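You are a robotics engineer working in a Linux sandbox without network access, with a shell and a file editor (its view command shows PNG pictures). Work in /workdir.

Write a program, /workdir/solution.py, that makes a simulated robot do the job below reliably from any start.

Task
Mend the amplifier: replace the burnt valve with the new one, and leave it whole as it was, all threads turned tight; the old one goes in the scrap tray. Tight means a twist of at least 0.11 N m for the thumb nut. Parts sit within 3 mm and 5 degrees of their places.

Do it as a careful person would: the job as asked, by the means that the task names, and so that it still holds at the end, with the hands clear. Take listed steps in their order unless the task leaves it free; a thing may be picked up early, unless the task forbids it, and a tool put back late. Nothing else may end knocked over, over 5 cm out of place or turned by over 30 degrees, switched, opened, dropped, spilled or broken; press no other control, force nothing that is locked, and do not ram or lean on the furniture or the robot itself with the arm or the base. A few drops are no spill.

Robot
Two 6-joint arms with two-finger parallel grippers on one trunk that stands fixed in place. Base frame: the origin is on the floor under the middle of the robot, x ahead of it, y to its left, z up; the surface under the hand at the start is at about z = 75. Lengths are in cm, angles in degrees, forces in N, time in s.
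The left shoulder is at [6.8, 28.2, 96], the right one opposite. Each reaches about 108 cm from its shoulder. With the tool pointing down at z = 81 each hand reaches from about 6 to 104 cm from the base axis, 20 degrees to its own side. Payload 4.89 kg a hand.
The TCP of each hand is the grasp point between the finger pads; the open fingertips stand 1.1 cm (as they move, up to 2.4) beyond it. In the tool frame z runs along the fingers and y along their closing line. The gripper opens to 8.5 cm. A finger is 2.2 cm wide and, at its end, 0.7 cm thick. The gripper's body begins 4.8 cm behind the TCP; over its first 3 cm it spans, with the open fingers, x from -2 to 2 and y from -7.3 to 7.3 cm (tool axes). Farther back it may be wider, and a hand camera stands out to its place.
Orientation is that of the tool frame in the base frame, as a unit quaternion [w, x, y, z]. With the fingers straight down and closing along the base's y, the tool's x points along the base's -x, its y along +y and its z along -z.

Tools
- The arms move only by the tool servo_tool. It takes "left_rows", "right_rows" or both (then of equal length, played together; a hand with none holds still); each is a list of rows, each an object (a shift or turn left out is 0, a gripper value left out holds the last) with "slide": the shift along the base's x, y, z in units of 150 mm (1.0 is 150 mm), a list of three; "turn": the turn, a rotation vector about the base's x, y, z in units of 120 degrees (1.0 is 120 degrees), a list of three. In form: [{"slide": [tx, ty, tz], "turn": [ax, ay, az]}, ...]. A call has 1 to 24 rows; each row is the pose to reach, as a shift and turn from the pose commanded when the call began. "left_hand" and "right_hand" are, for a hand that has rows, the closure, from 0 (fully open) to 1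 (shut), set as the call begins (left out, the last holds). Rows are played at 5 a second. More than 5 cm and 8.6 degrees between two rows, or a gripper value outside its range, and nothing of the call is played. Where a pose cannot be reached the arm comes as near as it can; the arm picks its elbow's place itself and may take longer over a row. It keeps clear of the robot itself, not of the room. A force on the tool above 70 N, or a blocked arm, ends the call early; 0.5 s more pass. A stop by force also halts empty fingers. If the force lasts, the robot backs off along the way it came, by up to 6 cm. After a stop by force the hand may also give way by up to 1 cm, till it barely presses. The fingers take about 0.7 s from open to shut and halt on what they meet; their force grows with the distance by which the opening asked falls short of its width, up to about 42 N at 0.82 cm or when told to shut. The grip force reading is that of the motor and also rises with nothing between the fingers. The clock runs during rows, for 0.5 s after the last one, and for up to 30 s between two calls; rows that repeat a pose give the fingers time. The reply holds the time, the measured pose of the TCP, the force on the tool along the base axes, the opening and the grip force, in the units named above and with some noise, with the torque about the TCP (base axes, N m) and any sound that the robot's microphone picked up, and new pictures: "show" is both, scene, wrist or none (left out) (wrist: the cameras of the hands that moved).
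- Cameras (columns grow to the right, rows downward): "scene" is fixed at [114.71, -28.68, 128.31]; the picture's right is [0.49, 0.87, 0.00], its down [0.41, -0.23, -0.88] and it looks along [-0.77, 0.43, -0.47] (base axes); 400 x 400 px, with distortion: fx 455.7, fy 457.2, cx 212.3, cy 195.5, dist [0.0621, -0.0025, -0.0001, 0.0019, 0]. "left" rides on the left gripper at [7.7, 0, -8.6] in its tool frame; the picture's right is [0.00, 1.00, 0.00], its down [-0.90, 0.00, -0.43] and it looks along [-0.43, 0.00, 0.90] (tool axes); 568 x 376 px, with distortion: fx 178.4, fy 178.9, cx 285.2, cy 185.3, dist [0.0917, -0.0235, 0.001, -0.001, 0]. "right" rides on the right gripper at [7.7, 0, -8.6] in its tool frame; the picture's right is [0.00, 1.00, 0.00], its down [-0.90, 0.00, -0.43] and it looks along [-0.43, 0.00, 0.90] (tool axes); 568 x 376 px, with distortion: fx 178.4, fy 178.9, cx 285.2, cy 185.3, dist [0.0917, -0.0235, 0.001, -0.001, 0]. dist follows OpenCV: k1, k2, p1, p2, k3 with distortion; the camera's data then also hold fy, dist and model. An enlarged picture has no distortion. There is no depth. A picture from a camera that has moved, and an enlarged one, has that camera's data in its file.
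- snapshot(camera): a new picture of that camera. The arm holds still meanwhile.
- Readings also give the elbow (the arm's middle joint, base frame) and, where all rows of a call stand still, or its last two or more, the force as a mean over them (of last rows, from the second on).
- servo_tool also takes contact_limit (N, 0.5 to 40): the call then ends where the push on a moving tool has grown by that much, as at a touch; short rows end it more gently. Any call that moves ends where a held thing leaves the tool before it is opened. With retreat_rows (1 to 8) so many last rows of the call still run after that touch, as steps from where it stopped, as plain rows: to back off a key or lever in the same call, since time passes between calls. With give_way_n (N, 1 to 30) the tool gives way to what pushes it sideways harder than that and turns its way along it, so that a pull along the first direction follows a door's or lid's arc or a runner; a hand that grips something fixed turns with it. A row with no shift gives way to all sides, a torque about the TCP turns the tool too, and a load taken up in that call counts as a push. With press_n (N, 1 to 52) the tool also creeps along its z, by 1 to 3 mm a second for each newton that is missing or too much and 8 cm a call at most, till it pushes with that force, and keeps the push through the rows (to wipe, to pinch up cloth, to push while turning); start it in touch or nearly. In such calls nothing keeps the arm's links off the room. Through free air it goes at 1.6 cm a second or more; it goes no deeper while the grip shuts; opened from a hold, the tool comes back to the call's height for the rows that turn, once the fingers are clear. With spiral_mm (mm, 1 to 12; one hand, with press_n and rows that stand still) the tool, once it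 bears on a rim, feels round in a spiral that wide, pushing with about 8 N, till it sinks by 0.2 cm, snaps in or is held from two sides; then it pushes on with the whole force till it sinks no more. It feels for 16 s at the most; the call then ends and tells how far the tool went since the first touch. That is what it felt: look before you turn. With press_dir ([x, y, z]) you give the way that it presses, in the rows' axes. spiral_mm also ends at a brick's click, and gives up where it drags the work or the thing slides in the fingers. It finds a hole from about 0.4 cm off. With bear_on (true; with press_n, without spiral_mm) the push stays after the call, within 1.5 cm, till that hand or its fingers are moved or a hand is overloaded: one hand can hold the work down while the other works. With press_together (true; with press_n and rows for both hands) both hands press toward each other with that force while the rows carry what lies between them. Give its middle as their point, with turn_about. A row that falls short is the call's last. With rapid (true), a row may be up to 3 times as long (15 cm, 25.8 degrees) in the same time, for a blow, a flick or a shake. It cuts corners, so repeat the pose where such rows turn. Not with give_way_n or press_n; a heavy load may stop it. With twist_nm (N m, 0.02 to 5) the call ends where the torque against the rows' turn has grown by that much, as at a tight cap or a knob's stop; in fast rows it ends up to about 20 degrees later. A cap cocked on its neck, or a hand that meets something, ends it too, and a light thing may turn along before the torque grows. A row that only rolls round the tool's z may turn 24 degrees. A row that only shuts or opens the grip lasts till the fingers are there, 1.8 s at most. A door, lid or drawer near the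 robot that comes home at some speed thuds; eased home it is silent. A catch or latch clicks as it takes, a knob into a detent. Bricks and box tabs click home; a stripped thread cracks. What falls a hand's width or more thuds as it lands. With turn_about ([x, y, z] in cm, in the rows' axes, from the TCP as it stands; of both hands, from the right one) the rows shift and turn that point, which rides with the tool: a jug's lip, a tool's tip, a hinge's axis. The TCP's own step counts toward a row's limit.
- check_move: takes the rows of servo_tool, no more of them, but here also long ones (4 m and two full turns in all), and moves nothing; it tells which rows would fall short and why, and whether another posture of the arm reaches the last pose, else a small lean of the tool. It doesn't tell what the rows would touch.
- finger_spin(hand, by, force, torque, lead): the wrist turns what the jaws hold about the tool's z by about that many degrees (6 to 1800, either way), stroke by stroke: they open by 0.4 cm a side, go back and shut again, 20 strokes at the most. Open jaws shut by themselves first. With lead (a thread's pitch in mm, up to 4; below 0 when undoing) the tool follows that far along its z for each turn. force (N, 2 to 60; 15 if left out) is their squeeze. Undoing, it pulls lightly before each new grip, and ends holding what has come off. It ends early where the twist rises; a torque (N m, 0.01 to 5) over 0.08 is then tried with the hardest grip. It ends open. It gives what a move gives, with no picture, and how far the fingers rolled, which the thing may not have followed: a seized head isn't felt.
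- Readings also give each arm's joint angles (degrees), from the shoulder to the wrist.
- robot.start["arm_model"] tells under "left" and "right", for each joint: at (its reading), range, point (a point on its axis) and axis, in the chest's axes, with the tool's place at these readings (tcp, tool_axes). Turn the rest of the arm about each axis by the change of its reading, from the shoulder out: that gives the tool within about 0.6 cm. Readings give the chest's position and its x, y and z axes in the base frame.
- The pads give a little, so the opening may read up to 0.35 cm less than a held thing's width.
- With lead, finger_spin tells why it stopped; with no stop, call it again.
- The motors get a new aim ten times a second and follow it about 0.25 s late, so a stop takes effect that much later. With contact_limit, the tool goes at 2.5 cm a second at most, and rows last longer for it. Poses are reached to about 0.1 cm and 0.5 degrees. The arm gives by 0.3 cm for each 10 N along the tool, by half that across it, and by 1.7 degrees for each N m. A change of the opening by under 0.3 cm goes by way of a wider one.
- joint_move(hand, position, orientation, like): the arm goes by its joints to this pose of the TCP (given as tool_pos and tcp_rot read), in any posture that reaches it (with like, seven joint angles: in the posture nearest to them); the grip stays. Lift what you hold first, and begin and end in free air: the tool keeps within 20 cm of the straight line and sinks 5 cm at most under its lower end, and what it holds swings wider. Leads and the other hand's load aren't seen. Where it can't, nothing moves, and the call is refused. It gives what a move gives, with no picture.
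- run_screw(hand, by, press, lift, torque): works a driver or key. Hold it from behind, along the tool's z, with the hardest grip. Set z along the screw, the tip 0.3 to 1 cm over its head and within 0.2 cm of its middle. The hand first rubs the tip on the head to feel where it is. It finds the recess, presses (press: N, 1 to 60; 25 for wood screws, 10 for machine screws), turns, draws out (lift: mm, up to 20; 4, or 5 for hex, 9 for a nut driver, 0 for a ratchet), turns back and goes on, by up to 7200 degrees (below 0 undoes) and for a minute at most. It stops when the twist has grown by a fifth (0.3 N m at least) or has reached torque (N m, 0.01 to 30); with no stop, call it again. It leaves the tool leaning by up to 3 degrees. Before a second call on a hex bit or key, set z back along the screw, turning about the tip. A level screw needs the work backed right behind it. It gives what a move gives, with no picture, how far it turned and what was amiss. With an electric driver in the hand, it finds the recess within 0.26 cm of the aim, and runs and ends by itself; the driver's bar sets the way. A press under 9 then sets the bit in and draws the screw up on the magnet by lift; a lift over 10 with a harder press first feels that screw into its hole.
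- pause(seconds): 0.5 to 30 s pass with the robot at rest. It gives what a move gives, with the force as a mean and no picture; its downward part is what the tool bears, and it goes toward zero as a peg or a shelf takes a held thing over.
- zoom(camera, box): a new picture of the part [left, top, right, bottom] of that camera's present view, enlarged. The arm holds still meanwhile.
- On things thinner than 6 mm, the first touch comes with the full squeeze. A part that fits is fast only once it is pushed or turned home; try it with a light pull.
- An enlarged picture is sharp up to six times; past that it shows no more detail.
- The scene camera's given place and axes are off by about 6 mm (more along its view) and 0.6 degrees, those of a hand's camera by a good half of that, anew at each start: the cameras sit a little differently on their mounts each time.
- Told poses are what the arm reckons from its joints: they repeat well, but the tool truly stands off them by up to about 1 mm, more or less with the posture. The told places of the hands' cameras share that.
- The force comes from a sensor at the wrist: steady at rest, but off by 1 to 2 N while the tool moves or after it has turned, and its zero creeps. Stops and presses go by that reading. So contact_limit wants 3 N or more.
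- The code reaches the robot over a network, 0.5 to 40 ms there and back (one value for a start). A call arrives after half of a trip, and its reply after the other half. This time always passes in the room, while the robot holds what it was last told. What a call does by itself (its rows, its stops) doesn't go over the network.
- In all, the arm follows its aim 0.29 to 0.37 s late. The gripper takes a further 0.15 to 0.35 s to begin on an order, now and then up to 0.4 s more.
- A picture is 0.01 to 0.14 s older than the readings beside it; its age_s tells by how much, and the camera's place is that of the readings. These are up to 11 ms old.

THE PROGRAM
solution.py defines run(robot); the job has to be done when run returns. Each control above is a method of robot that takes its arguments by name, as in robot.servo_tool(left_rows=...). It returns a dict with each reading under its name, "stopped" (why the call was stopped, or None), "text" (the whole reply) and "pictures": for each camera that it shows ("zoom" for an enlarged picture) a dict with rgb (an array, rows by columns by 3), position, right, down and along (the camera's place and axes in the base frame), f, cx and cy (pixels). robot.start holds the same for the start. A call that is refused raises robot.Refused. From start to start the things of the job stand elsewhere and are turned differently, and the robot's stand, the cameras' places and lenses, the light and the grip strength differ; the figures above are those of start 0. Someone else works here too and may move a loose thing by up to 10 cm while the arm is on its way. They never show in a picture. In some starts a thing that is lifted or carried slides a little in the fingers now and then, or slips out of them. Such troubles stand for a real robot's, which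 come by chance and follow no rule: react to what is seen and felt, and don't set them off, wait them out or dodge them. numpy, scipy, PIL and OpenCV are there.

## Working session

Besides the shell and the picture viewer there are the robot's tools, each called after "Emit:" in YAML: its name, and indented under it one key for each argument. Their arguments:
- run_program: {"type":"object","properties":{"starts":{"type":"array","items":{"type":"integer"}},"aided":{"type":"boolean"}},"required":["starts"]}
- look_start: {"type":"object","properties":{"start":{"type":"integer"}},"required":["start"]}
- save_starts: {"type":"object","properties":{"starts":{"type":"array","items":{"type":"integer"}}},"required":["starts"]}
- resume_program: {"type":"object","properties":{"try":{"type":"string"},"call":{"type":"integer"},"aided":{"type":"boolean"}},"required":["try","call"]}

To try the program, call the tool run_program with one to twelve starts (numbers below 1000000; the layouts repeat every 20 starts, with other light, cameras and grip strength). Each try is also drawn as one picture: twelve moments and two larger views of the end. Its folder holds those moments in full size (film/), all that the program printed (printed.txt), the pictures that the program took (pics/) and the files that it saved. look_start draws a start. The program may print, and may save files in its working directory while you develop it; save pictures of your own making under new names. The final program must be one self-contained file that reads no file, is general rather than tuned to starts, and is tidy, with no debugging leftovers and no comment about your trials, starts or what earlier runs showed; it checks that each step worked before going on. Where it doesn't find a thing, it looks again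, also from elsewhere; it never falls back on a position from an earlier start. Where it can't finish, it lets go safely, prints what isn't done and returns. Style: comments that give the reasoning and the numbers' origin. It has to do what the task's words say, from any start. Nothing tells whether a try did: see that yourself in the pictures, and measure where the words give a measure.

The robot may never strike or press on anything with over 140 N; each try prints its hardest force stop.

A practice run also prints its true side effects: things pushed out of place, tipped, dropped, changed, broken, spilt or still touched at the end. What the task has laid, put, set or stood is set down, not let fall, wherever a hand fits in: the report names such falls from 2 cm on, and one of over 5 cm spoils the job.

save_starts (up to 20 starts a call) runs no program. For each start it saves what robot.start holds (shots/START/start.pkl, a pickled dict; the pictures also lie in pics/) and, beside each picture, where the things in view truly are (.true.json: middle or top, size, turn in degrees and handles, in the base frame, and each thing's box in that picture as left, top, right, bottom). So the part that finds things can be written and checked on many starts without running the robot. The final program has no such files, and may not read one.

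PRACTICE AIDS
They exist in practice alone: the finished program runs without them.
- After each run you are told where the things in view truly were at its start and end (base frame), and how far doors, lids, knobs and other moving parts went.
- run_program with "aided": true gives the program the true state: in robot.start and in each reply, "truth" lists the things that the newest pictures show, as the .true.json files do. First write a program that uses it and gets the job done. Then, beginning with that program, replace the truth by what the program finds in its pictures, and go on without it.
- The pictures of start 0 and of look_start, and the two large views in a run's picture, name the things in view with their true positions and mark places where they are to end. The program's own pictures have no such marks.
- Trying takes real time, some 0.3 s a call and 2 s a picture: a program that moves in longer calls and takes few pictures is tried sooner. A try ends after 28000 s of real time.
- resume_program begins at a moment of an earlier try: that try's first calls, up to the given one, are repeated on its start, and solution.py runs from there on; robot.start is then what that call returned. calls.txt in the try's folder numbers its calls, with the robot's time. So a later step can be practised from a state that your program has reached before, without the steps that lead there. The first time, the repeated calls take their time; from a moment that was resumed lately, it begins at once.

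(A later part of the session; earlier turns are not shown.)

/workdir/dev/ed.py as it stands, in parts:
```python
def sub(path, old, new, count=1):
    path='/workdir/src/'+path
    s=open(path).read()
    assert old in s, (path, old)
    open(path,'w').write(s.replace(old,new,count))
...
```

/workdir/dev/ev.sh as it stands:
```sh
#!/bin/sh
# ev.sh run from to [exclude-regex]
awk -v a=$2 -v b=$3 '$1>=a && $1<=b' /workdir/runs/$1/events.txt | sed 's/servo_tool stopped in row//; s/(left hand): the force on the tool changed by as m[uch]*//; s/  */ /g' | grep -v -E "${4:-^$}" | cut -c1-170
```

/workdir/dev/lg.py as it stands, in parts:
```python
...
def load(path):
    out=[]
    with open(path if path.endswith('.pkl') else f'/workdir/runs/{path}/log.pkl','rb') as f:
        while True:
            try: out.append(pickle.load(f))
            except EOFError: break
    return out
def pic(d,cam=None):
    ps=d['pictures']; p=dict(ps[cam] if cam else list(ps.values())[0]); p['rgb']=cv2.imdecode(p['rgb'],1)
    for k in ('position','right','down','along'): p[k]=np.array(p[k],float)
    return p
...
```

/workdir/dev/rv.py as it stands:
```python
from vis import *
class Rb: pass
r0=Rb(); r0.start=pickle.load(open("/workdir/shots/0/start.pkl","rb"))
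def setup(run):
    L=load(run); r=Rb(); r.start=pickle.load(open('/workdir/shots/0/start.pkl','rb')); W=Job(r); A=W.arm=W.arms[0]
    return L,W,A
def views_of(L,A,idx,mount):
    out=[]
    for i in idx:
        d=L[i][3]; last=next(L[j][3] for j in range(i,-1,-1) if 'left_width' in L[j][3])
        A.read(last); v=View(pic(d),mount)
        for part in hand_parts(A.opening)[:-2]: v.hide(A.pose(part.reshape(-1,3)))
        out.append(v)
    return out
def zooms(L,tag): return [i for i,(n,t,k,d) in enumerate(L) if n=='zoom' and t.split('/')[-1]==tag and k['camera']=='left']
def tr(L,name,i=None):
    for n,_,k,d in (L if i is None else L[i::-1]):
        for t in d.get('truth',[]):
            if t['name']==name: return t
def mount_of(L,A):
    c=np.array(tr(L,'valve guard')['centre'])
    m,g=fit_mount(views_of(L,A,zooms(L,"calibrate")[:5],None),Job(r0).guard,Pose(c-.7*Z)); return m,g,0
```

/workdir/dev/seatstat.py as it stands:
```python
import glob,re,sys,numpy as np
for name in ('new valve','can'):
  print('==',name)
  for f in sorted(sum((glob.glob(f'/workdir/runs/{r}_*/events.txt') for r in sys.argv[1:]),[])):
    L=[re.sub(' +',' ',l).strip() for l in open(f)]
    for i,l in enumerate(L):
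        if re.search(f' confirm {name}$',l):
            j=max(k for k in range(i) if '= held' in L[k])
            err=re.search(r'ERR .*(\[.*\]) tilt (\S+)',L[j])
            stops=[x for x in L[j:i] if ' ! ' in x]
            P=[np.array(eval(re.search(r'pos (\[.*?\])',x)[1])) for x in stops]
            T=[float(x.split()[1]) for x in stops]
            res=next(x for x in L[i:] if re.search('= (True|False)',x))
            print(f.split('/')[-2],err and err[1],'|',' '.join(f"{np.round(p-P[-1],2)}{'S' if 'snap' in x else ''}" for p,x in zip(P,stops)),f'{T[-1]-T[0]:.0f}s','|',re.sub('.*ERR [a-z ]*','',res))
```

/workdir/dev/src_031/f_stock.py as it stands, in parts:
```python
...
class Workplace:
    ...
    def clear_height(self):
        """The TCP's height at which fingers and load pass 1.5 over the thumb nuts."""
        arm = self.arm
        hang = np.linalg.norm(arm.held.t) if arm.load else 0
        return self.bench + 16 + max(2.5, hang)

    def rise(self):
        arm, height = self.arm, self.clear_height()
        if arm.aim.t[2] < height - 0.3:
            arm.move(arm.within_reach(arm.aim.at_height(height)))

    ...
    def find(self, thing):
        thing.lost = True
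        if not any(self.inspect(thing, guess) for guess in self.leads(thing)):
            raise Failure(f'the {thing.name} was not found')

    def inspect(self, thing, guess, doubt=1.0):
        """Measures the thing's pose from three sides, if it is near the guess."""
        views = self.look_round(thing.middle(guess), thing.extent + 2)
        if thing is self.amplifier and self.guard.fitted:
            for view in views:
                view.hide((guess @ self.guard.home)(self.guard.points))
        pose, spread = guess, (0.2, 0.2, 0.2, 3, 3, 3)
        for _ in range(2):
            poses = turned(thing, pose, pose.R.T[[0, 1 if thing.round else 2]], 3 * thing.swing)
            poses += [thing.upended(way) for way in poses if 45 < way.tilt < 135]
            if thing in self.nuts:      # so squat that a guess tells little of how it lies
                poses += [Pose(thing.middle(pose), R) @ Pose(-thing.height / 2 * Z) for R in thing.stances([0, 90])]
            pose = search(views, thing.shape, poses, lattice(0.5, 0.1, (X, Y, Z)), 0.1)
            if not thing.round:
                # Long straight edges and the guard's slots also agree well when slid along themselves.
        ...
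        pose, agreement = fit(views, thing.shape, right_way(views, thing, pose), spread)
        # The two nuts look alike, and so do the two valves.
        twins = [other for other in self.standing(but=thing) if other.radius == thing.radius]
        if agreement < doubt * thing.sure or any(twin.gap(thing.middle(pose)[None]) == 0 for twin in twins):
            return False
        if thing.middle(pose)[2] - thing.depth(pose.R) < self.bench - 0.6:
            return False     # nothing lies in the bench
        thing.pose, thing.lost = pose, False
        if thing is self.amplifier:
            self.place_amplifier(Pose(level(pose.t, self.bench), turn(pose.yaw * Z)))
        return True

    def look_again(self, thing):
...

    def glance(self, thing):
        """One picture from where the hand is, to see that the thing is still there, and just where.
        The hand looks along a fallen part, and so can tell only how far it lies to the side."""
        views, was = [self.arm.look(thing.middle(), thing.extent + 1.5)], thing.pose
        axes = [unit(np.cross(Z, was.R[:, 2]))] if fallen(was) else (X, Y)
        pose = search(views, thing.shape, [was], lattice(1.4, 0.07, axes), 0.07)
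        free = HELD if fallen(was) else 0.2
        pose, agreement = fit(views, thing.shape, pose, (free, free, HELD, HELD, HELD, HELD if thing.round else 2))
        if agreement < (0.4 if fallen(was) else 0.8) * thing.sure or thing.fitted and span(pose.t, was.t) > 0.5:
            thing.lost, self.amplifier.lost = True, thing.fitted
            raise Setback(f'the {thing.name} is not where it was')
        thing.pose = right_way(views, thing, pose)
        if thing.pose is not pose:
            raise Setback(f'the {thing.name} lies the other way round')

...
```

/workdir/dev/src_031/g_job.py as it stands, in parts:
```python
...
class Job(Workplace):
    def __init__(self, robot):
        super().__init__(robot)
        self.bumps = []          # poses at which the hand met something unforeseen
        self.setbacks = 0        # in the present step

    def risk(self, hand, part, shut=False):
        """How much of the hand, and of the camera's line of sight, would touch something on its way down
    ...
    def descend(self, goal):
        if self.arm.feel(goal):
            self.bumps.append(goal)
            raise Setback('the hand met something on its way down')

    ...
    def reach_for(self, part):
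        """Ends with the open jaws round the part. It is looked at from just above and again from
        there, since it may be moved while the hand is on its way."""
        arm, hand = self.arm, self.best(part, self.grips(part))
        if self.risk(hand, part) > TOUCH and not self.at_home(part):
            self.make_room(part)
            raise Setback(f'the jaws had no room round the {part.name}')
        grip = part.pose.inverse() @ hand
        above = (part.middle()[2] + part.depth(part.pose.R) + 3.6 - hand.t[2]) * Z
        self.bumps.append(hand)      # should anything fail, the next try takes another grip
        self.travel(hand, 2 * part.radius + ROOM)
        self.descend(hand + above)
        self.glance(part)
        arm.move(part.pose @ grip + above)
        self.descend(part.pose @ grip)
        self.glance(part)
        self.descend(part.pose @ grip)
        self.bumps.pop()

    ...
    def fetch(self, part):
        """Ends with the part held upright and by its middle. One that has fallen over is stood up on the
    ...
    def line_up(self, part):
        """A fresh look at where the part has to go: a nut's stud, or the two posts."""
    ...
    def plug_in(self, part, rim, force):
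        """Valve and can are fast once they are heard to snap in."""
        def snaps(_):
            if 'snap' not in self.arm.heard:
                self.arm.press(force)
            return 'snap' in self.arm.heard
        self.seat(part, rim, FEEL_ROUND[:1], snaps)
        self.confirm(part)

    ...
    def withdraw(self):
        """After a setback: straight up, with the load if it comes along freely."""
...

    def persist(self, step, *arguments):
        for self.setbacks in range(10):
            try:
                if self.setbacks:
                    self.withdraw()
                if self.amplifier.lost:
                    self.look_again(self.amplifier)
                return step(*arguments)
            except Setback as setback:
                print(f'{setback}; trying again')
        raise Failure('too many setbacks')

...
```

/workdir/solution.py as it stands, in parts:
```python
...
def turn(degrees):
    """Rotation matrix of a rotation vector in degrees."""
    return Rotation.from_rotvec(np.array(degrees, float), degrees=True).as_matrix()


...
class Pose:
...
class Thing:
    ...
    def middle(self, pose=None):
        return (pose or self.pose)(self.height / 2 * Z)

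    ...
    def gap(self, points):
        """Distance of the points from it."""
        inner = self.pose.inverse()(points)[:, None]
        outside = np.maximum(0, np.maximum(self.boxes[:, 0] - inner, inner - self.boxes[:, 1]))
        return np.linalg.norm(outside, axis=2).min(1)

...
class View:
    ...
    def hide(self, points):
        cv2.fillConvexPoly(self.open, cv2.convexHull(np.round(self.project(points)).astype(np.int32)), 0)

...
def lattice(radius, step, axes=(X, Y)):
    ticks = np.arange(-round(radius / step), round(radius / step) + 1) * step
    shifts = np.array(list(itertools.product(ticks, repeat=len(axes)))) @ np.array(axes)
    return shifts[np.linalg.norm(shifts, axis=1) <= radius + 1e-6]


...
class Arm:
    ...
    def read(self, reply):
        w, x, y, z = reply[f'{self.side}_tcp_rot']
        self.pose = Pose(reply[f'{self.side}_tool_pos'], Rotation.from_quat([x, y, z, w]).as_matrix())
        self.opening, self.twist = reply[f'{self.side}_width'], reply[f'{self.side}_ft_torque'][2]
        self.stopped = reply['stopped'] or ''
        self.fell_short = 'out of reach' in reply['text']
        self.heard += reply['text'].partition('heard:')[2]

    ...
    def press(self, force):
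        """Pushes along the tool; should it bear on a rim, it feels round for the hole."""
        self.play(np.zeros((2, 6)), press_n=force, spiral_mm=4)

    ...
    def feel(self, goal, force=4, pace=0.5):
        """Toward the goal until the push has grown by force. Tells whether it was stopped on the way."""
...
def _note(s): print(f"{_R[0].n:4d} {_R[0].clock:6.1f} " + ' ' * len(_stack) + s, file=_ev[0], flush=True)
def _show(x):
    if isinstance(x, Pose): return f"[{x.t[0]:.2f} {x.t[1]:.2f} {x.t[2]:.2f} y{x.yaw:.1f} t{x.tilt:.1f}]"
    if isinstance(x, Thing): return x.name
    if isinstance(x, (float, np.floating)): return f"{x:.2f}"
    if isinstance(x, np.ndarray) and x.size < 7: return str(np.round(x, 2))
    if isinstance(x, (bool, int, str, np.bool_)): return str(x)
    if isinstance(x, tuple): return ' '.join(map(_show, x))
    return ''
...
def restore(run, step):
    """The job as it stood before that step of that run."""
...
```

```bash
cd /workdir && python dev/seatstat.py 029 031 | cut -c1-200; sh dev/ev.sh 031_start58 425 470 | cut -c1-190 | head -60
```

```text
== new valve
029_start40 [-0.01 -0.03 0.02] | [-0.04  0.09  0.54] [0. 0. 0.]S 12s | [-0.04 0.01 -0. ] tilt 0.0/2
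029_start41 [-0.02 -0.04 0.02] | [-0.06 -0.1   0.51] [0. 0. 0.]S 10s | [-0.02 -0.08 0.02] tilt 0.0/3
029_start42 [-0.04 0.03 0.05] | [ 0.01 -0.03  0.58] [0. 0. 0.]S 4s | [-0.02 0.02 0.05] tilt 0.0/0
029_start43 [ 0.1 -0.06 0.14] | [0.05 0.05 0.63] [0. 0. 0.]S 12s | [ 0.01 -0. 0.06] tilt 0.0/2
029_start44 [0.06 0.03 0.01] | [0.12 0.15 0.59] [0. 0. 0.]S 11s | [ 0.07 0.05 -0.06] tilt 0.0/2
029_start45 [ 0.08 -0.15 -0.09] | [ 0.31 -0.09  0.53] [0. 0. 0.]S 7s | [0.02 0.01 0.11] tilt 3.9/4
029_start46 [0.05 0.05 0.13] | [0.35 0.13 0.53] [0. 0. 0.]S 9s | [0.05 0.05 0.09] tilt 0.0/3
029_start47 [-0.07 -0.16 0.03] | [0.03 0.03 0.57] [0. 0. 0.]S 4s | [-0.03 -0.12 0.05] tilt 0.0/0
029_start48 [ 0.06 -0.11 -0.12] | [-0.28  0.09  0.57] [0. 0. 0.]S 9s | [-0.03 -0.03 0.08] tilt 0.0/3
029_start49 [ 0.02 -0.04 0.14] | [ 0.03 -0.26  0.61] [0. 0. 0.]S 10s | [ 0.01 -0.02 0.07] tilt 0.0/2
029_start50 [-0.05 -0.08 -0.03] | [0.06 0.01 0.58] [0. 0. 0.]S 12s | [-0.06 -0.01 0.05] tilt 0.0/1
029_start51 [ 0.03 -0.04 0.08] | [0.24 0.28 0.63] [0. 0. 0.]S 10s | [-0.01 -0.01 0.1 ] tilt 4.7/5
031_start51 [0.08 0.03 0.18] | [0.3  0.33 0.64] [0. 0. 0.]S 11s | [-0.02 -0.05 0.1 ] tilt 5.6/6
031_start51 [-0. 0.01 0.16] | [0.   0.16 0.56] [0. 0. 0.]S 9s | [-0.01 0.01 0.1 ] tilt 4.1/4
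031_start52 [0.02 0.05 0.01] | [-0.05  0.05  0.68] [0. 0. 0.]S 11s | [-0.04 0.01 -0.03] tilt 0.0/1
031_start53 [-0.06 0.02 0.1 ] | [ 0.28 -0.01  0.58] [0. 0. 0.]S 8s | [-0.02 0.04 0.07] tilt 0.0/3
031_start54 [-0.08 0.07 0.08] | [ 0.08 -0.23  0.88] [ 0.09 -0.26  0.64] [0. 0. 0.]S 17s | [-0.07 -0.11 0.05] tilt 0.0/4
031_start55 [0.04 0.02 0.11] | [-0.02  0.01  0.56] [0. 0. 0.]S 4s | [0.05 0.02 0.1 ] tilt 0.0/1
031_start56 [-0.09 -0.14 -0.04] | [0.27 0.16 0.66] [0. 0. 0.]S 11s | [-0.01 0.02 0.01] tilt 0.0/3
031_start57 [-0.05 -0.03 -0. ] | [-0.04 -0.02  0.54] [0. 0. 0.]S 4s | [-0.04 -0.05 -0.04] tilt 0.0/1
031_start58 [ 0.04 -0.06 -0.11] | [ 0.02 -0.03  0.76] [0. 0. 0.]S 4s | [ 0.01 -0.07 -0.04] tilt 0.0/0
031_start59 [0.02 0.06 0.09] | [-0.01  0.02  0.54] [0. 0. 0.]S 3s | [ 0. -0.01 0.02] tilt 0.0/0
031_start60 [ 0.02 -0.09 0.01] | [-0.03 -0.04  0.54] [0. 0. 0.]S 4s | [ 0.02 -0.07 0.02] tilt 0.0/1
031_start65 [ 0.07 -0.11 -0.03] | [0.07 0.01 0.64] [0. 0. 0.]S 12s | [0. 0.01 0.01] tilt 0.0/1
031_start66 [-0.06 0.03 0.01] | [ 0.   -0.22  0.58] [0. 0. 0.]S 10s | [-0.1 -0.1 -0.1] tilt 0.0/3
== can
029_start40 [-0.04 -0.05 0.01] | [0.06 0.04 0.8 ] [0. 0. 0.]S 3s | [-0.02 -0.05 0.04] tilt 0.0/0
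029_start41 [ 0.03 -0.07 -0. ] | [0. 0. 0.]S 0s | [-0.02 -0.03 0.03] tilt 0.0/0
029_start42 [-0.02 0.04 -0.05] | [0. 0. 0.]S 0s | [-0.03 0.02 -0.05] tilt 0.0/0
029_start43 [ 0.04 -0.06 0. ] | [ 0.13 -0.03  0.81] [0. 0. 0.]S 4s | [ 0.01 -0.05 0.04] tilt 0.0/0
029_start44 [ 0.04 0.03 -0.03] | [0. 0. 0.]S 0s | [-0. -0.01 -0.06] tilt 0.0/0
029_start45 [ 0.14 -0.12 0.02] | [0.04 0.   0.8 ] [0. 0. 0.]S 2s | [ 0.06 -0. 0.08] tilt 0.0/0
029_start46 [ 0.05 -0.04 0.06] | [0. 0. 0.]S 0s | [ 0.01 -0.02 0.05] tilt 0.0/0
029_start47 [-0.01 -0.17 -0.04] | [0. 0. 0.]S 0s | [-0.02 -0.11 0.07] tilt 0.0/0
029_start48 [-0.02 -0.13 0. ] | [0.02 0.12 0.81] [0. 0. 0.]S 4s | [-0.01 -0. 0.1 ] tilt 0.0/0
029_start49 [ 0.04 -0.01 0.02] | [-0.03 -0.13  0.78] [0. 0. 0.]S 4s | [ 0.02 -0.08 0.03] tilt 0.0/0
029_start50 [-0.01 -0.12 -0.06] | [0. 0. 0.]S 0s | [-0.03 -0.01 0.01] tilt 0.0/0
029_start51 [ 0.01 -0.06 -0.01] | [0. 0. 0.]S 0s | [ 0.01 -0.02 0.07] tilt 0.0/0
031_start51 [ 0.07 -0.01 0.04] | [0. 0. 0.]S 0s | [ 0.01 -0.03 0.05] tilt 0.0/0
031_start52 [ 0.04 0.1 -0.03] | [0. 0. 0.]S 0s | [-0.04 0.03 -0.02] tilt 0.0/0
031_start53 [ 0.01 -0.02 0.03] | [0. 0. 0.]S 0s | [-0.06 -0.04 -0.01] tilt 0.0/0
031_start54 [-0.04 0.06 -0.07] | [0. 0. 0.]S 0s | [-0.04 0.04 -0.03] tilt 0.0/0
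031_start55 [0.07 0.01 0.13] | [0. 0. 0.]S 0s | [0.06 0.03 0.13] tilt 0.0/0
031_start56 [-0.08 0.11 0.01] | [-0.05 -0.07  0.8 ] [0. 0. 0.]S 2s | [-0.07 -0.05 0.06] tilt 0.0/0
031_start57 [-0.04 -0. -0.06] | [0. 0. 0.]S 0s | [-0.08 -0.05 -0.01] tilt 0.0/0
031_start58 [ 0.02 -0.09 -0.09] | [0. 0. 0.]S 0s | [-0. -0.06 -0.11] tilt 0.0/0
031_start59 [0.05 0.04 0.07] | [-0.04  0.03  0.73] [0. 0. 0.]S 2s | [0.01 0. 0.03] tilt 0.0/0
031_start60 [-0.03 -0.01 -0.02] | [ 0.04 -0.07  0.81] [0. 0. 0.]S 4s | [-0.03 -0.06 0.04] tilt 0.0/0
031_start65 [ 0.1 -0.06 -0.07] | [0. 0. 0.]S 0s | [ 0.03 -0. 0.02] tilt 0.0/0
031_start66 [-0.09 -0.05 -0.12] | [0. 0. 0.]S 0s | [-0.08 -0.04 -0.09] tilt 0.0/0
 432 1322.7 fit [71.04 11.45 87.86 y8.9 t0.7] 0.75
 432 1322.7 fit [71.04 11.45 87.86 y8.9 t0.7] 0.75
 432 1322.7 fit [71.05 11.43 87.86 y8.9 t0.0] 0.74
 432 1322.7 = True [71.05 11.43 87.86 y8.9 t0.0] ERR left nut [ 0.05 -0.07 -0.1 ] tilt 0.0/0
 432 1322.7 STEP 10
 432 1322.7 screw_on right nut
 432 1322.7 seat right nut 0.85 
 432 1322.7 line_up right nut
 432 1322.7 best right nut 
 432 1322.7 = [70.93 -5.58 90.50 y-60.2 t180.0]
 432 1322.7 sight [ 0. -8.5 13.5] [70.93 -5.58 90.50 y-60.2 t180.0] [2. 0. 0.]
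 434 1326.0 fit [71.02 -5.57 74.90 y-0.2 t0.0] 0.83
 434 1326.0 = [0.09 0.01 0. ]
 434 1326.0 take right nut
 434 1326.0 best right nut 
 434 1326.0 = [64.50 -13.08 77.50 y-59.4 t180.0]
 437 1335.0 glance right nut
 438 1335.0 fit [64.55 -13.10 74.90 y0.6 t0.4] 0.72
 438 1335.0 = [64.55 -13.10 74.90 y0.6 t0.4] ERR right nut [ 0.04 -0.01 -0.06] tilt 0.4/0
 440 1338.0 glance right nut
 441 1338.0 fit [64.54 -13.13 74.90 y0.6 t0.4] 0.76
 441 1338.0 = [64.54 -13.13 74.90 y0.6 t0.4] ERR right nut [ 0.04 -0.04 -0.06] tilt 0.4/0
 444 1341.7 take RAISED the right nut slipped out of the fingers
 444 1341.7 seat RAISED the right nut slipped out of the fingers
 444 1341.7 screw_on RAISED the right nut slipped out of the fingers
 444 1341.7 withdraw 
 446 1345.2 screw_on right nut
 446 1345.2 seat right nut 0.85 
 446 1345.2 line_up right nut
 446 1345.2 best right nut 
 446 1345.2 = [71.02 -5.57 90.50 y-60.2 t180.0]
 446 1345.2 sight [ 0. -8.5 13.5] [71.02 -5.57 90.50 y-60.2 t180.0] [2. 0. 0.]
 448 1347.3 fit [71.00 -5.58 74.90 y-0.2 t0.0] 0.83
 448 1347.3 = [-0.03 -0.01 -0. ]
 448 1347.3 take right nut
 448 1347.3 find right nut
 456 1357.7 scan 0.1s [64.56 -13.15 74.90 y0.0 t0.0]
 456 1357.7 inspect right nut [64.56 -13.15 74.90 y0.0 t0.0]
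 464 1367.0 fit [64.57 -13.11 74.85 y8.4 t0.2] 0.83
 464 1367.0 fit [64.57 -13.11 74.85 y8.4 t0.2] 0.83
 464 1367.0 fit [64.57 -13.11 74.86 y8.4 t0.0] 0.83
 464 1367.0 = True [64.57 -13.11 74.86 y8.4 t0.0] ERR right nut [-0.03 -0.11 -0.1 ] tilt 0.0/0
 464 1367.0 best right nut 
 464 1367.0 = [64.57 -13.11 77.46 y-66.6 t180.0]
 467 1376.9 glance right nut
 468 1376.9 fit [64.58 -13.07 74.86 y8.4 t0.0] 0.68
 468 1376.9 = [64.58 -13.07 74.86 y8.4 t0.0] ERR right nut [-0.02 -0.07 -0.1 ] tilt 0.0/0
 470 1379.9 glance right nut
```

```bash
cd /workdir && cat dev/seatstat.py; grep -n "press\|snap" runs/031_start51/events.txt runs/031_start56/events.txt runs/031_start54/events.txt| cut -c1-260; cat dev/lg.py | head -30
```

```text
import glob,re,sys,numpy as np
for name in ('new valve','can'):
  print('==',name)
  for f in sorted(sum((glob.glob(f'/workdir/runs/{r}_*/events.txt') for r in sys.argv[1:]),[])):
    L=[re.sub(' +',' ',l).strip() for l in open(f)]
    for i,l in enumerate(L):
        if re.search(f' confirm {name}$',l):
            j=max(k for k in range(i) if '= held' in L[k])
            err=re.search(r'ERR .*(\[.*\]) tilt (\S+)',L[j])
            stops=[x for x in L[j:i] if ' ! ' in x]
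            P=[np.array(eval(re.search(r'pos (\[.*?\])',x)[1])) for x in stops]
            T=[float(x.split()[1]) for x in stops]
            res=next(x for x in L[i:] if re.search('= (True|False)',x))
            print(f.split('/')[-2],err and err[1],'|',' '.join(f"{np.round(p-P[-1],2)}{'S' if 'snap' in x else ''}" for p,x in zip(P,stops)),f'{T[-1]-T[0]:.0f}s','|',re.sub('.*ERR [a-z ]*','',res))
runs/031_start51/events.txt:173: 232  805.0  ! servo_tool stopped in row 2 (left hand): it sank and bears again, or is held from ['heard: snap'] pos [75.74, 12.65, 84.67] F [-0.1, 1.1, 0.8] T 0.01 w 2.05
runs/031_start51/events.txt:214: 267  859.4  ! servo_tool stopped in row 2 (left hand): it sank and bears again, or is held from ['heard: snap'] pos [76.2, 12.91, 84.68] F [-0.5, 0.1, 1.4] T 0.01 w 2.05
runs/031_start51/events.txt:250: 304  930.6  ! servo_tool stopped in row 15 (left hand): the force on the tool changed by as muc ['heard: snap'] pos [76.01, 12.99, 86.24] F [0.4, 0.7, -1.7] T 0.01 w 3.05
runs/031_start56/events.txt:198: 270  886.0  ! servo_tool stopped in row 2 (left hand): it sank and bears again, or is held from ['heard: snap'] pos [75.73, 2.79, 84.51] F [1.0, 0.7, 1.7] T 0.02 w 2.04
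runs/031_start56/events.txt:235: 307  962.3  ! servo_tool stopped in row 2 (left hand): it sank and bears again, or is held from ['heard: snap'] pos [75.95, 3.07, 86.25] F [0.7, 0.1, 1.3] T 0.01 w 3.05
runs/031_start54/events.txt:174: 242  849.2  ! servo_tool stopped in row 2 (left hand): it sank and bears again, or is held from ['heard: snap'] pos [65.89, 13.25, 84.58] F [-0.8, -0.3, 0.8] T 0.0 w 2.04
runs/031_start54/events.txt:210: 278  921.2  ! servo_tool stopped in row 15 (left hand): the force on the tool changed by as muc ['heard: snap'] pos [65.97, 13.03, 86.13] F [0.2, -0.2, -1.4] T 0.0 w 3.04
import pickle,sys,numpy as np,cv2
def load(path):
    out=[]
    with open(path if path.endswith('.pkl') else f'/workdir/runs/{path}/log.pkl','rb') as f:
        while True:
            try: out.append(pickle.load(f))
            except EOFError: break
    return out
def pic(d,cam=None):
    ps=d['pictures']; p=dict(ps[cam] if cam else list(ps.values())[0]); p['rgb']=cv2.imdecode(p['rgb'],1)
    for k in ('position','right','down','along'): p[k]=np.array(p[k],float)
    return p
if __name__=='__main__':
    L=load(sys.argv[1]); t0,t1=float(sys.argv[2]),float(sys.argv[3]); names=sys.argv[4:]
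    for i,(n,tag,kw,d) in enumerate(L):
        if t0<=d.get('clock',-1)<=t1:
            s='right' if 'right_rows' in kw or kw.get('hand')=='right' or kw.get('camera')=='right' else 'left'
            k={a:(len(b) if 'rows' in a else (round(b,2) if isinstance(b,float) else b)) for a,b in kw.items() if a not in('box','camera')}
            print(i,n[:5],tag,k,d['clock'],d[s+'_tool_pos'],'F',d[s+'_wrist_force'],'w',d[s+'_width'],'g',d[s+'_gripper_force'],(d['stopped'] or '')[:60],[l for l in d['text'].split('\n') if 'heard' in l],[(t['centre'],t['tilt']) for t in d.get('truth',[]) if t['name'] in names])
```

```bash
cd /workdir && python - <<'E'
import sys; sys.path.insert(0,'dev')
from lg import *
for run,rng in (('031_start51',range(229,235)),('031_start56',range(268,272)),('031_start57',None)):
    L=load(run)
    if rng is None: rng=[i for i,x in enumerate(L) if 'spiral_mm' in x[2]]
    for i in rng:
        n,tag,kw,d=L[i]
        print(run,i,n,{a:(len(b) if 'rows' in a else b) for a,b in kw.items()}, d.get('clock'),d.get('left_tool_pos'),d.get('left_tcp_rot'),d.get('left_wrist_force'),d.get('left_ft_torque'))
        if 'spiral_mm' in kw: print(d['text'][:700])
E
grep -n "press_n" dev/x*.py dev/ex*.py | head -20
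```

```text
031_start51 229 servo_tool {'left_rows': 3} 791.6 [76.08, 12.97, 85.56] [0.001, 0.708, 0.706, 0.001] [0.4, 0.7, 0.2] [-0.09, 0.04, 0.0]
031_start51 230 servo_tool {'left_rows': 3} 792.8 [76.03, 12.99, 85.5] [0.001, 0.708, 0.706, 0.001] [-0.3, -0.1, 0.0] [0.04, 0.06, 0.01]
031_start51 231 servo_tool {'contact_limit': 4, 'left_rows': 15} 794.4 [76.04, 12.98, 85.31] [0.001, 0.708, 0.706, 0.001] [0.0, 0.2, -0.7] [-0.05, -0.01, 0.0]
031_start51 232 servo_tool {'press_n': 18, 'spiral_mm': 4, 'left_rows': 2} 805.0 [75.74, 12.65, 84.67] [0.013, 0.713, 0.7, 0.026] [-0.1, 1.1, 0.8] [-0.17, -0.08, 0.01]
clock: 805.0
left_tool_pos: [75.74, 12.65, 84.67]
left_tcp_rot: [0.013, 0.713, 0.7, 0.026]
left_wrist_force: [-0.1, 1.1, 0.8]
left_mean force: [-0.45, 0.93, 7.52]
left_ft_torque: [-0.17, -0.08, 0.01]
left_width: 2.05
left_gripper_force: 22.5
left_joint angles: [13.2, 43.0, 0.0, 75.5, 121.3, 91.7, -77.9]
left_elbow: [34.09, 34.71, 127.1]
right_tool_pos: [40.03, -35.99, 109.99]
right_tcp_rot: [0.0, 0.0, 1.0, 0.0]
right_wrist_force: [-0.3, 0.4, -0.8]
right_mean force: [-0.25, 0.0, -0.41]
right_ft_torque: [-0.09, -0.01, 0.01]
right_width: 8.53
right_gripper_force: 0.0
right_joint angles: [-12.8, -24.1, 0.0, 114.9, 90.9, 90.0, -12.8]
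right_elbow: [-10.81, -37.51, 134.8]
left joints allow a turn a
031_start51 233 servo_tool {'left_rows': 1, 'left_hand': 0.5905882352941176} 806.4 [75.75, 12.65, 84.6] [0.012, 0.713, 0.7, 0.025] [-0.4, 0.4, 0.3] [-0.06, -0.04, 0.0]
031_start51 234 servo_tool {'left_rows': 6} 808.2 [75.75, 12.65, 93.45] [0.012, 0.713, 0.7, 0.025] [-0.1, 0.0, -0.1] [0.01, 0.0, 0.0]
031_start56 268 servo_tool {'left_rows': 3} 873.1 [76.03, 2.97, 85.49] [-0.002, 0.607, 0.795, -0.002] [-0.4, -0.1, -0.4] [0.02, -0.06, 0.0]
031_start56 269 servo_tool {'contact_limit': 4, 'left_rows': 15} 874.8 [76.0, 2.95, 85.17] [-0.002, 0.607, 0.795, -0.003] [-0.3, -0.9, 1.1] [-0.04, 0.07, 0.01]
031_start56 270 servo_tool {'press_n': 18, 'spiral_mm': 4, 'left_rows': 2} 886.0 [75.73, 2.79, 84.51] [0.019, 0.606, 0.795, 0.024] [1.0, 0.7, 1.7] [-0.05, 0.14, 0.02]
clock: 886.0
left_tool_pos: [75.73, 2.79, 84.51]
left_tcp_rot: [0.019, 0.606, 0.795, 0.024]
left_wrist_force: [1.0, 0.7, 1.7]
left_mean force: [-0.32, -0.31, 8.14]
left_ft_torque: [-0.05, 0.14, 0.02]
left_width: 2.04
left_gripper_force: 29.0
left_joint angles: [20.3, 48.7, 0.0, 65.1, 116.8, 91.9, -54.4]
left_elbow: [35.71, 30.31, 124.0]
right_tool_pos: [39.96, -36.03, 109.97]
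right_tcp_rot: [0.0, -0.002, 1.0, -0.001]
right_wrist_force: [1.0, 1.1, 0.4]
right_mean force: [1.04, 1.11, 0.34]
right_ft_torque: [-0.16, 0.14, 0.01]
right_width: 8.51
right_gripper_force: 0.1
right_joint angles: [-12.8, -24.1, 0.0, 115.0, 90.9, 90.1, -13.0]
right_elbow: [-10.78, -37.5, 134.81]
left joints allow a turn
031_start56 271 servo_tool {'left_rows': 1, 'left_hand': 0.5905882352941176} 887.3 [75.72, 2.78, 84.51] [0.019, 0.606, 0.795, 0.024] [0.6, 0.1, 0.3] [-0.02, 0.08, -0.01]
031_start57 246 servo_tool {'press_n': 18, 'spiral_mm': 4, 'left_rows': 2} 839.3 [60.97, 7.99, 84.75] [-0.003, 0.708, 0.706, -0.004] [0.2, -0.3, 1.4] [-0.02, -0.01, -0.01]
clock: 839.3
left_tool_pos: [60.97, 7.99, 84.75]
left_tcp_rot: [-0.003, 0.708, 0.706, -0.004]
left_wrist_force: [0.2, -0.3, 1.4]
left_mean force: [-0.79, 0.84, 7.77]
left_ft_torque: [-0.02, -0.01, -0.01]
left_width: 2.09
left_gripper_force: 27.7
left_joint angles: [19.7, 31.1, 0.0, 95.5, 126.1, 89.7, -70.5]
left_elbow: [26.4, 33.99, 132.41]
right_tool_pos: [39.95, -35.95, 110.02]
right_tcp_rot: [0.001, 0.0, 1.0, 0.0]
right_wrist_force: [-0.4, -0.3, -0.2]
right_mean force: [0.17, -0.3, -0.31]
right_ft_torque: [0.04, -0.05, -0.03]
right_width: 8.51
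right_gripper_force: 0.1
right_joint angles: [-12.8, -24.2, 0.0, 115.0, 90.9, 90.0, -12.8]
right_elbow: [-10.9, -37.51, 134.8]
left joints allow a 
dev/x6.py:19:        r = robot.servo_tool(left_rows=[{}] * 2, press_n=8, spiral_mm=3); arm.read(r); arm.aim = arm.pose
```

```bash
cd /workdir && PYTHONPATH=dev:$PYTHONPATH python - <<'E'
from ed import *
sub('g_job.py','''        arm = self.arm
        self.line_up(part)
        self.fetch(part)
''','''        arm = self.arm
        if part.lost:
            self.find(part)
        if self.amplifier.gap(part.middle()[None]) < 2:
            self.fetch(part)     # lying there, it may hide the place where it has to go
        self.line_up(part)
        self.fetch(part)
''')
sub('f_stock.py','''        if thing is self.amplifier and self.guard.fitted:
            for view in views:
                view.hide((guess @ self.guard.home)(self.guard.points))
''','''        if thing is self.amplifier:
            for view in views:
                view.hide(self.guard.pose(self.guard.points))
''')
sub('g_job.py','''        """Valve and can are fast once they are heard to snap in."""
        def snaps(_):
            if 'snap' not in self.arm.heard:
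                self.arm.press(force)
            return 'snap' in self.arm.heard
''','''        """Valve and can are fast once they are heard to snap in. A straight push comes first, since feeling
        round leans a part that has already entered. The arm gives by 0.03 cm for each newton."""
        arm = self.arm

        def snaps(high):
            if 'snap' not in arm.heard:
                arm.feel(arm.aim - (high + 0.04 * force) * Z, force=force, pace=0.1)
            if 'snap' not in arm.heard:
                arm.press(force)
            return 'snap' in arm.heard
''')
sub('g_job.py','''    def persist(self, step, *arguments):
''','''    def persist(self, step, *arguments):
        self.bumps = []
''')
sub('g_job.py','''        self.bumps = []          # poses at which the hand met something unforeseen
        self.setbacks = 0        # in the present step
''','''        self.setbacks = 0        # in the present step
        self.bumps = []          # poses at which the hand met something unforeseen in that step
''')
sub('g_job.py','''        self.descend(part.pose @ grip)
        self.glance(part)
''','''        self.descend(part.pose @ grip)
        self.glance(part, 1.4 if part.round else 0.5)     # from so near, one slot of the guard passes for the next
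''')
sub('f_stock.py','def glance(self, thing):','def glance(self, thing, reach=1.4):')
sub('f_stock.py','lattice(1.4, 0.07, axes)','lattice(reach, 0.07, axes)')
E
cat > dev/x10.py <<'E'


def experiment(robot):
    job = restore('031_start55', 8); arm = job.arm
    arm.read(robot._r.pause(seconds=0.5)); arm.aim = arm.pose
    job.guard.pose = arm.pose @ Pose((-0.03, 0.01, 2.42), turn(89.8 * Z) @ turn(180 * X))
    _note(f'guard {_show(job.guard.pose)}')
    job.guard.lost, job.guard.fitted = True, False
    job.withdraw()
    job.persist(job.put_guard_on)
E
./mk.sh dev/x10.py; sed -n 300,306p runs/031_start55/calls.txt | cut -c1-200; python - <<'E'
import sys; sys.path.insert(0,'/workdir'); sys.path.insert(0,'/workdir/dev')
from solution import *
from lg import *
L=load('031_start55'); d=L[303][3]; print(d['left_tool_pos'],d['left_tcp_rot'],d['clock'])
w,x,y,z=d['left_tcp_rot']; P=Pose(d['left_tool_pos'],Rotation.from_quat([x,y,z,w]).as_matrix())
g=P@Pose((-0.03, 0.01, 2.42), turn(89.8 * Z) @ turn(180 * X)); print(g.t,g.yaw,g.tilt)
print([t for t in L[317][3]['truth'] if 'guard' in t['name']])
E
```

```text
1610 solution.py
300 957.0 s servo_tool
301 974.1 s servo_tool
302 978.7 s servo_tool
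303 983.0 s servo_tool
304 984.3 s servo_tool
305 985.6 s servo_tool
306 987.3 s servo_tool
[81.08, 3.05, 93.05] [-0.001, 0.71, 0.704, -0.002] 983.0
[81.07946202  3.01653695 90.63002481] -0.28641360255929516 0.2562704814442452
[{'name': 'valve guard', 'centre': [81.5, 2.9, 87.9], 'size': [20.0, 4.4, 1.5], 'yaw': -95.0, 'tilt': 33, 'foot_top_z': [85.8, 90.0]}]
```

Emit:
resume_program:
  try: "031_start55"
  call: 303
  aided: true

```text
start 55: the program crashed; ended at 1206 s after 140 calls; force stops 0; side effects: none; picture: runs/032_start55/film.png
truly, at the start (base frame, cm): valve guard middle [81.0, 3.0, 87.2], turned -90.0 degrees; new valve middle [73.0, 16.4, 77.8], turned -166.0 degrees; power valve middle [81.0, 7.4, 83.1], turned -90.0 degrees; power valve middle [81.0, -1.4, 83.1], turned -90.0 degrees; screening can middle [81.0, 3.0, 82.7], turned -90.0 degrees; thumb nut middle [81.0, 11.5, 88.7], turned -90.0 degrees; thumb nut middle [81.0, -5.5, 88.7], turned -90.0 degrees; burnt valve middle [81.0, 3.0, 82.2], turned -90.0 degrees; scrap top [85.0, -17.0, 75.4], turned -90.0 degrees
truly, at the end (base frame, cm): valve guard middle [81.5, 2.9, 87.9], turned -95.0 degrees; new valve middle [81.0, 3.0, 82.2], turned -163.0 degrees; power valve middle [81.0, 7.4, 83.1], turned -90.0 degrees; power valve middle [81.0, -1.4, 83.1], turned -90.0 degrees; screening can middle [81.0, 3.0, 82.7], turned -84.0 degrees; thumb nut middle [76.1, 24.4, 75.7], turned -45.0 degrees; thumb nut middle [83.6, 30.4, 75.7], turned -36.0 degrees; burnt valve middle [84.9, -16.9, 76.5], turned -75.0 degrees; scrap top [85.0, -17.0, 75.4], turned -90.0 degrees; amplifier middle [84.0, 3.0, 81.9], turned -90.0 degrees; valve holder middle [85.0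, 20.0, 76.2], turned -90.0 degrees; scrap tray middle [85.0, -17.0, 76.4], turned -90.0 degrees; battery middle [100.0, 5.0, 75.7], turned -104.0 degrees; battery middle [101.0, 8.3, 75.7], turned -82.0 degrees; tin lid middle [100.0, -9.0, 77.8], turned -90.0 degrees; marker middle [95.8, 24.8, 75.7], turned -86.0 degrees
truly, parts that move: dock switch turns from -12 (shut) to 12 (open) degrees: -12 at the start, -12 to -12 on the way, -12 at the end; charger switch turns from -12 (shut) to 12 (open) degrees: -12 at the start, -12 to -12 on the way, -12 at the end
the amplifier is not where it was; trying again
the amplifier is not where it was; trying again
the amplifier is not where it was; trying again
the amplifier is not where it was; trying again
the amplifier is not where it was; trying again
the amplifier is not where it was; trying again
the amplifier is not where it was; trying again
the amplifier is not where it was; trying again
the amplifier is not where it was; trying again
the amplifier is not where it was; trying again
Traceback (most recent call last):
  File "solution.py", line 1565, in run
    (experiment if 'experiment' in globals() else _run)(_R[0])
    ~~~~~~~~~~~~~~~~~~~~~~~~~~~~~~~~~~~~~~~~~~~~~~~~~~~^^^^^^^
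  File "solution.py", line 1610, in experiment
    job.persist(job.put_guard_on)
    ~~~~~~~~~~~^^^^^^^^^^^^^^^^^^
  File "solution.py", line 1599, in _new_persist
    return _persist(self, step, *a)
  File "solution.py", line 1458, in persist
    raise Failure('too many setbacks')
<run_path>.Failure: too many setbacks
```

```bash
cd /workdir && head -60 runs/032_start55/events.txt | cut -c1-200; ls runs/032_start55/pics | head
```

```text
   0  983.0 guard [81.07 3.00 90.59 y-0.3 t0.3]
   0  983.0 withdraw 
   2  986.7 STEP 8
   2  986.7 seat guard 1.20  
   2  986.7  find guard
  11  997.9   scan 9.6s [81.86 3.00 87.40 y-5.3 t0.0] [81.86 2.80 87.40 y-5.3 t0.0] [80.86 0.00 86.60 y-5.3 t0.0]
  11  997.9   inspect guard [81.86 3.00 87.40 y-5.3 t0.0]
  19 1016.3    fit [81.66 2.99 87.39 y-4.7 t13.3] 0.33
  19 1016.3    fit [81.71 2.91 87.33 y-5.6 t11.1] 0.35
  19 1016.3    fit [81.42 2.96 87.32 y-5.7 t23.5] 0.46
  19 1016.3   = True [81.42 2.96 87.32 y-5.7 t23.5] ERR guard [0.22 0.05 0.1 ] tilt 23.5/33
  19 1016.3  line_up guard
  19 1016.3   best guard 
  19 1016.3   = [81.06 3.00 89.00 y90.1 t180.0]
  19 1016.3   sight  [ 0.   8.5 12.5] [81.06 3.00 89.00 y90.1 t180.0] 6 6.00 0
  22 1022.2    fit [80.79 11.61 75.10 y0.1 t0.0] 0.22
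  22 1022.2   sight RAISED the amplifier is not where it was
  22 1022.2  line_up RAISED the amplifier is not where it was
  22 1022.2 seat RAISED the amplifier is not where it was
  22 1022.2 withdraw 
  23 1023.6 inspect amplifier [81.06 3.00 75.10 y0.1 t0.0]
  32 1035.1  fit [81.02 3.04 75.14 y-0.0 t0.4] 0.55
  32 1035.1  fit [81.03 3.05 75.14 y-0.0 t0.5] 0.55
  32 1035.1  fit [81.01 3.04 75.16 y-0.0 t0.0] 0.55
  32 1035.1 = True [81.01 3.04 75.10 y-0.0 t0.0] ERR amplifier [0.01 0.04 0.15] tilt 0.0/0
  32 1035.1 seat guard 1.20  
  32 1035.1  line_up guard
  32 1035.1   best guard 
  32 1035.1   = [81.01 3.04 89.00 y90.0 t180.0]
  32 1035.1   sight  [ 0.   8.5 12.5] [81.01 3.04 89.00 y90.0 t180.0] 6 6.00 0
  35 1042.8    fit [80.81 11.61 75.10 y-0.0 t0.0] 0.24
  35 1042.8   sight RAISED the amplifier is not where it was
  35 1042.8  line_up RAISED the amplifier is not where it was
  35 1042.8 seat RAISED the amplifier is not where it was
  35 1042.8 withdraw 
  36 1044.2 inspect amplifier [81.01 3.04 75.10 y-0.0 t0.0]
  45 1055.7  fit [81.07 3.06 75.11 y-0.0 t0.8] 0.56
  45 1055.7  fit [81.06 3.06 75.13 y-0.0 t0.6] 0.57
  45 1055.7  fit [81.05 3.05 75.12 y-0.1 t0.0] 0.55
  45 1055.7 = True [81.05 3.05 75.10 y-0.1 t0.0] ERR amplifier [0.05 0.04 0.15] tilt 0.0/0
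  45 1055.7 seat guard 1.20  
  45 1055.7  line_up guard
  45 1055.7   best guard 
  45 1055.7   = [81.05 3.05 89.00 y89.9 t180.0]
  45 1055.7   sight  [ 0.   8.5 12.5] [81.05 3.05 89.00 y89.9 t180.0] 6 6.00 0
  48 1063.4    fit [80.84 11.57 75.10 y-0.1 t0.0] 0.26
  48 1063.4   sight RAISED the amplifier is not where it was
  48 1063.4  line_up RAISED the amplifier is not where it was
  48 1063.4 seat RAISED the amplifier is not where it was
  48 1063.4 withdraw 
  49 1064.8 inspect amplifier [81.05 3.05 75.10 y-0.1 t0.0]
  58 1076.3  fit [81.06 3.06 75.11 y-0.0 t0.5] 0.56
  58 1076.3  fit [81.06 3.06 75.11 y-0.0 t0.5] 0.56
  58 1076.3  fit [81.05 3.05 75.11 y-0.1 t0.0] 0.56
  58 1076.3 = True [81.05 3.05 75.10 y-0.1 t0.0] ERR amplifier [0.05 0.04 0.15] tilt 0.0/0
  58 1076.3 seat guard 1.20  
  58 1076.3  line_up guard
  58 1076.3   best guard 
  58 1076.3   = [81.05 3.05 89.00 y89.9 t180.0]
  58 1076.3   sight  [ 0.   8.5 12.5] [81.05 3.05 89.00 y89.9 t180.0] 6 6.00 0
346_zoom.json
346_zoom.png
349_zoom.json
349_zoom.png
352_zoom.json
352_zoom.png
354_zoom.json
354_zoom.png
357_zoom.json
357_zoom.png
```

```bash
cd /workdir && cat dev/replay.py | head -60; cat dev/mkcases2.py | head -60; cat dev/cases.py | head -50
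```

```text
# replay.py run : plays the log back through /workdir/solution.py to write the state files
import sys, os, pickle, shutil, cv2, tempfile
sys.path.insert(0,'/workdir')
import solution as S
run=sys.argv[1]; src=f'/workdir/runs/{run}'
f=open(src+'/log.pkl','rb')
def nxt():
    n,t,k,d=pickle.load(f)
    for p in d['pictures'].values(): p['rgb']=cv2.imdecode(p['rgb'],-1)
    return n,k,d
class R:
    Refused=type('Refused',(Exception,),{})
    def __getattr__(s,name):
        def call(**kw):
            n,k,d=nxt(); assert n==name,(n,name); return d
        return call
r=R(); r.start=nxt()[2]
d=tempfile.mkdtemp(); os.chdir(d)
try: S.run(r)
except BaseException as e: print('ended',repr(e))
for x in os.listdir(d):
    if x.startswith('state_'): shutil.copy(x,src)
print(os.popen('grep STEP events.txt').read()); shutil.rmtree(d)
# close inspect views (any outcome) for valves and can, with all truth -> cases2.pkl
from cases import *
out=[]
runs=[r.split('/')[-1] for r in sorted(glob.glob('/workdir/runs/021_*'))]+['022_start21','022_start22','022_start23','022_start24','022_start26','022_start28','022_start29']
for run in runs:
    L,W,A=setup(run); m,g,_=mount_of(L,A); seen=set()
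    z=[i for i,(n,t,k,d) in enumerate(L) if n=='zoom' and k['camera']=='left']
    for a,b,c in zip(z,z[1:],z[2:]):
        tag=L[a][1].split('/')[-1]
        if c-a>7 or not L[a][1]==L[b][1]==L[c][1] or not tag.startswith('inspect:'): continue
        name=tag[8:]
        if 'valve' not in name and name!='can': continue
        vs=views_of(L,A,(a,b,c),m)
        if np.ptp([v.camera.t for v in vs],axis=0).max()>17: continue
        M=np.zeros((3,3)); r=np.zeros(3)
        for v in vs:
            d=unit(v.camera.R@np.r_[(np.array([284,188])-v.centre)/v.f,1]); P=np.eye(3)-np.outer(d,d); M+=P; r+=P@v.camera.t
        p=np.linalg.solve(M,r)
        ts=[t for t in L[c][3].get('truth',[]) if t['name']==TRUE.get(name,name) and span(t['centre'],p)<2.5]
        key=(name,bool(ts),*np.round(p[:2]/3))
        if key in seen: continue
        seen.add(key)
        near=[u['name'] for u in L[c][3].get('truth',[]) if 'centre' in u and span(u['centre'],p)<3.5]
        out.append(dict(run=run,i=a,name=name,t=ts[0] if ts else None,p=p,near=near,bench=g.t[2]-11.5,amp=tr(L,'amplifier',c),tray=tr(L,'scrap tray',c),
            views=[(cv2.imencode('.png',v.rgb)[1],v.f,v.centre,v.camera.t,v.camera.R,cv2.imencode('.png',v.open)[1]) for v in vs]))
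print(len(out),sum(c['t'] is not None for c in out))
pickle.dump(out,open('cases2.pkl','wb'))
# collects triples of close views in which a part lies fallen, with the truth
from rv import *
TRUE={'guard':'valve guard','can':'screening can','left nut':'thumb nut','right nut':'thumb nut'}
def triples(run,names,minscale=9):
    L,W,A=setup(run); m,g,_=mount_of(L,A)
    z=[i for i,(n,t,k,d) in enumerate(L) if n=='zoom' and k['camera']=='left']
    for a,b,c in zip(z,z[1:],z[2:]):
        if c-a>7 or not L[a][1]==L[b][1]==L[c][1] or L[a][1].split('/')[-1].split(':')[0] not in('inspect','find'): continue
        vs=None
        for t in L[c][3].get('truth',[]):
            if t['name'] not in names: continue
            cs=[u for i in (a,b) for u in L[i][3].get('truth',[]) if u.get('centre')==t['centre']]
            if len(cs)<2: continue
            vs=vs or views_of(L,A,(a,b,c),m); p=np.array(t['centre'])
            if np.ptp([v.camera.t for v in vs],axis=0).max()>17: continue
            if all(v.shows(v.project(p+d)).all() for v in vs for d in [1.5*np.array([X,-X,Y,-Y])]) and vs[0].scale(p)>minscale:
                yield a,t,vs,W,g,L
```

```bash
cd /workdir && python - <<'E'
import sys; sys.path.insert(0,'dev')
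from lg import *
L=load('032_start55')
ims=[pic(L[i][3])['rgb'] for i in range(12,20) if L[i][0]=='zoom']
cv2.imwrite('view/m.png',np.hstack(ims)[...,::-1]); print(len(ims),ims[0].shape)
E
```

```text
3 (377, 568, 3)
```

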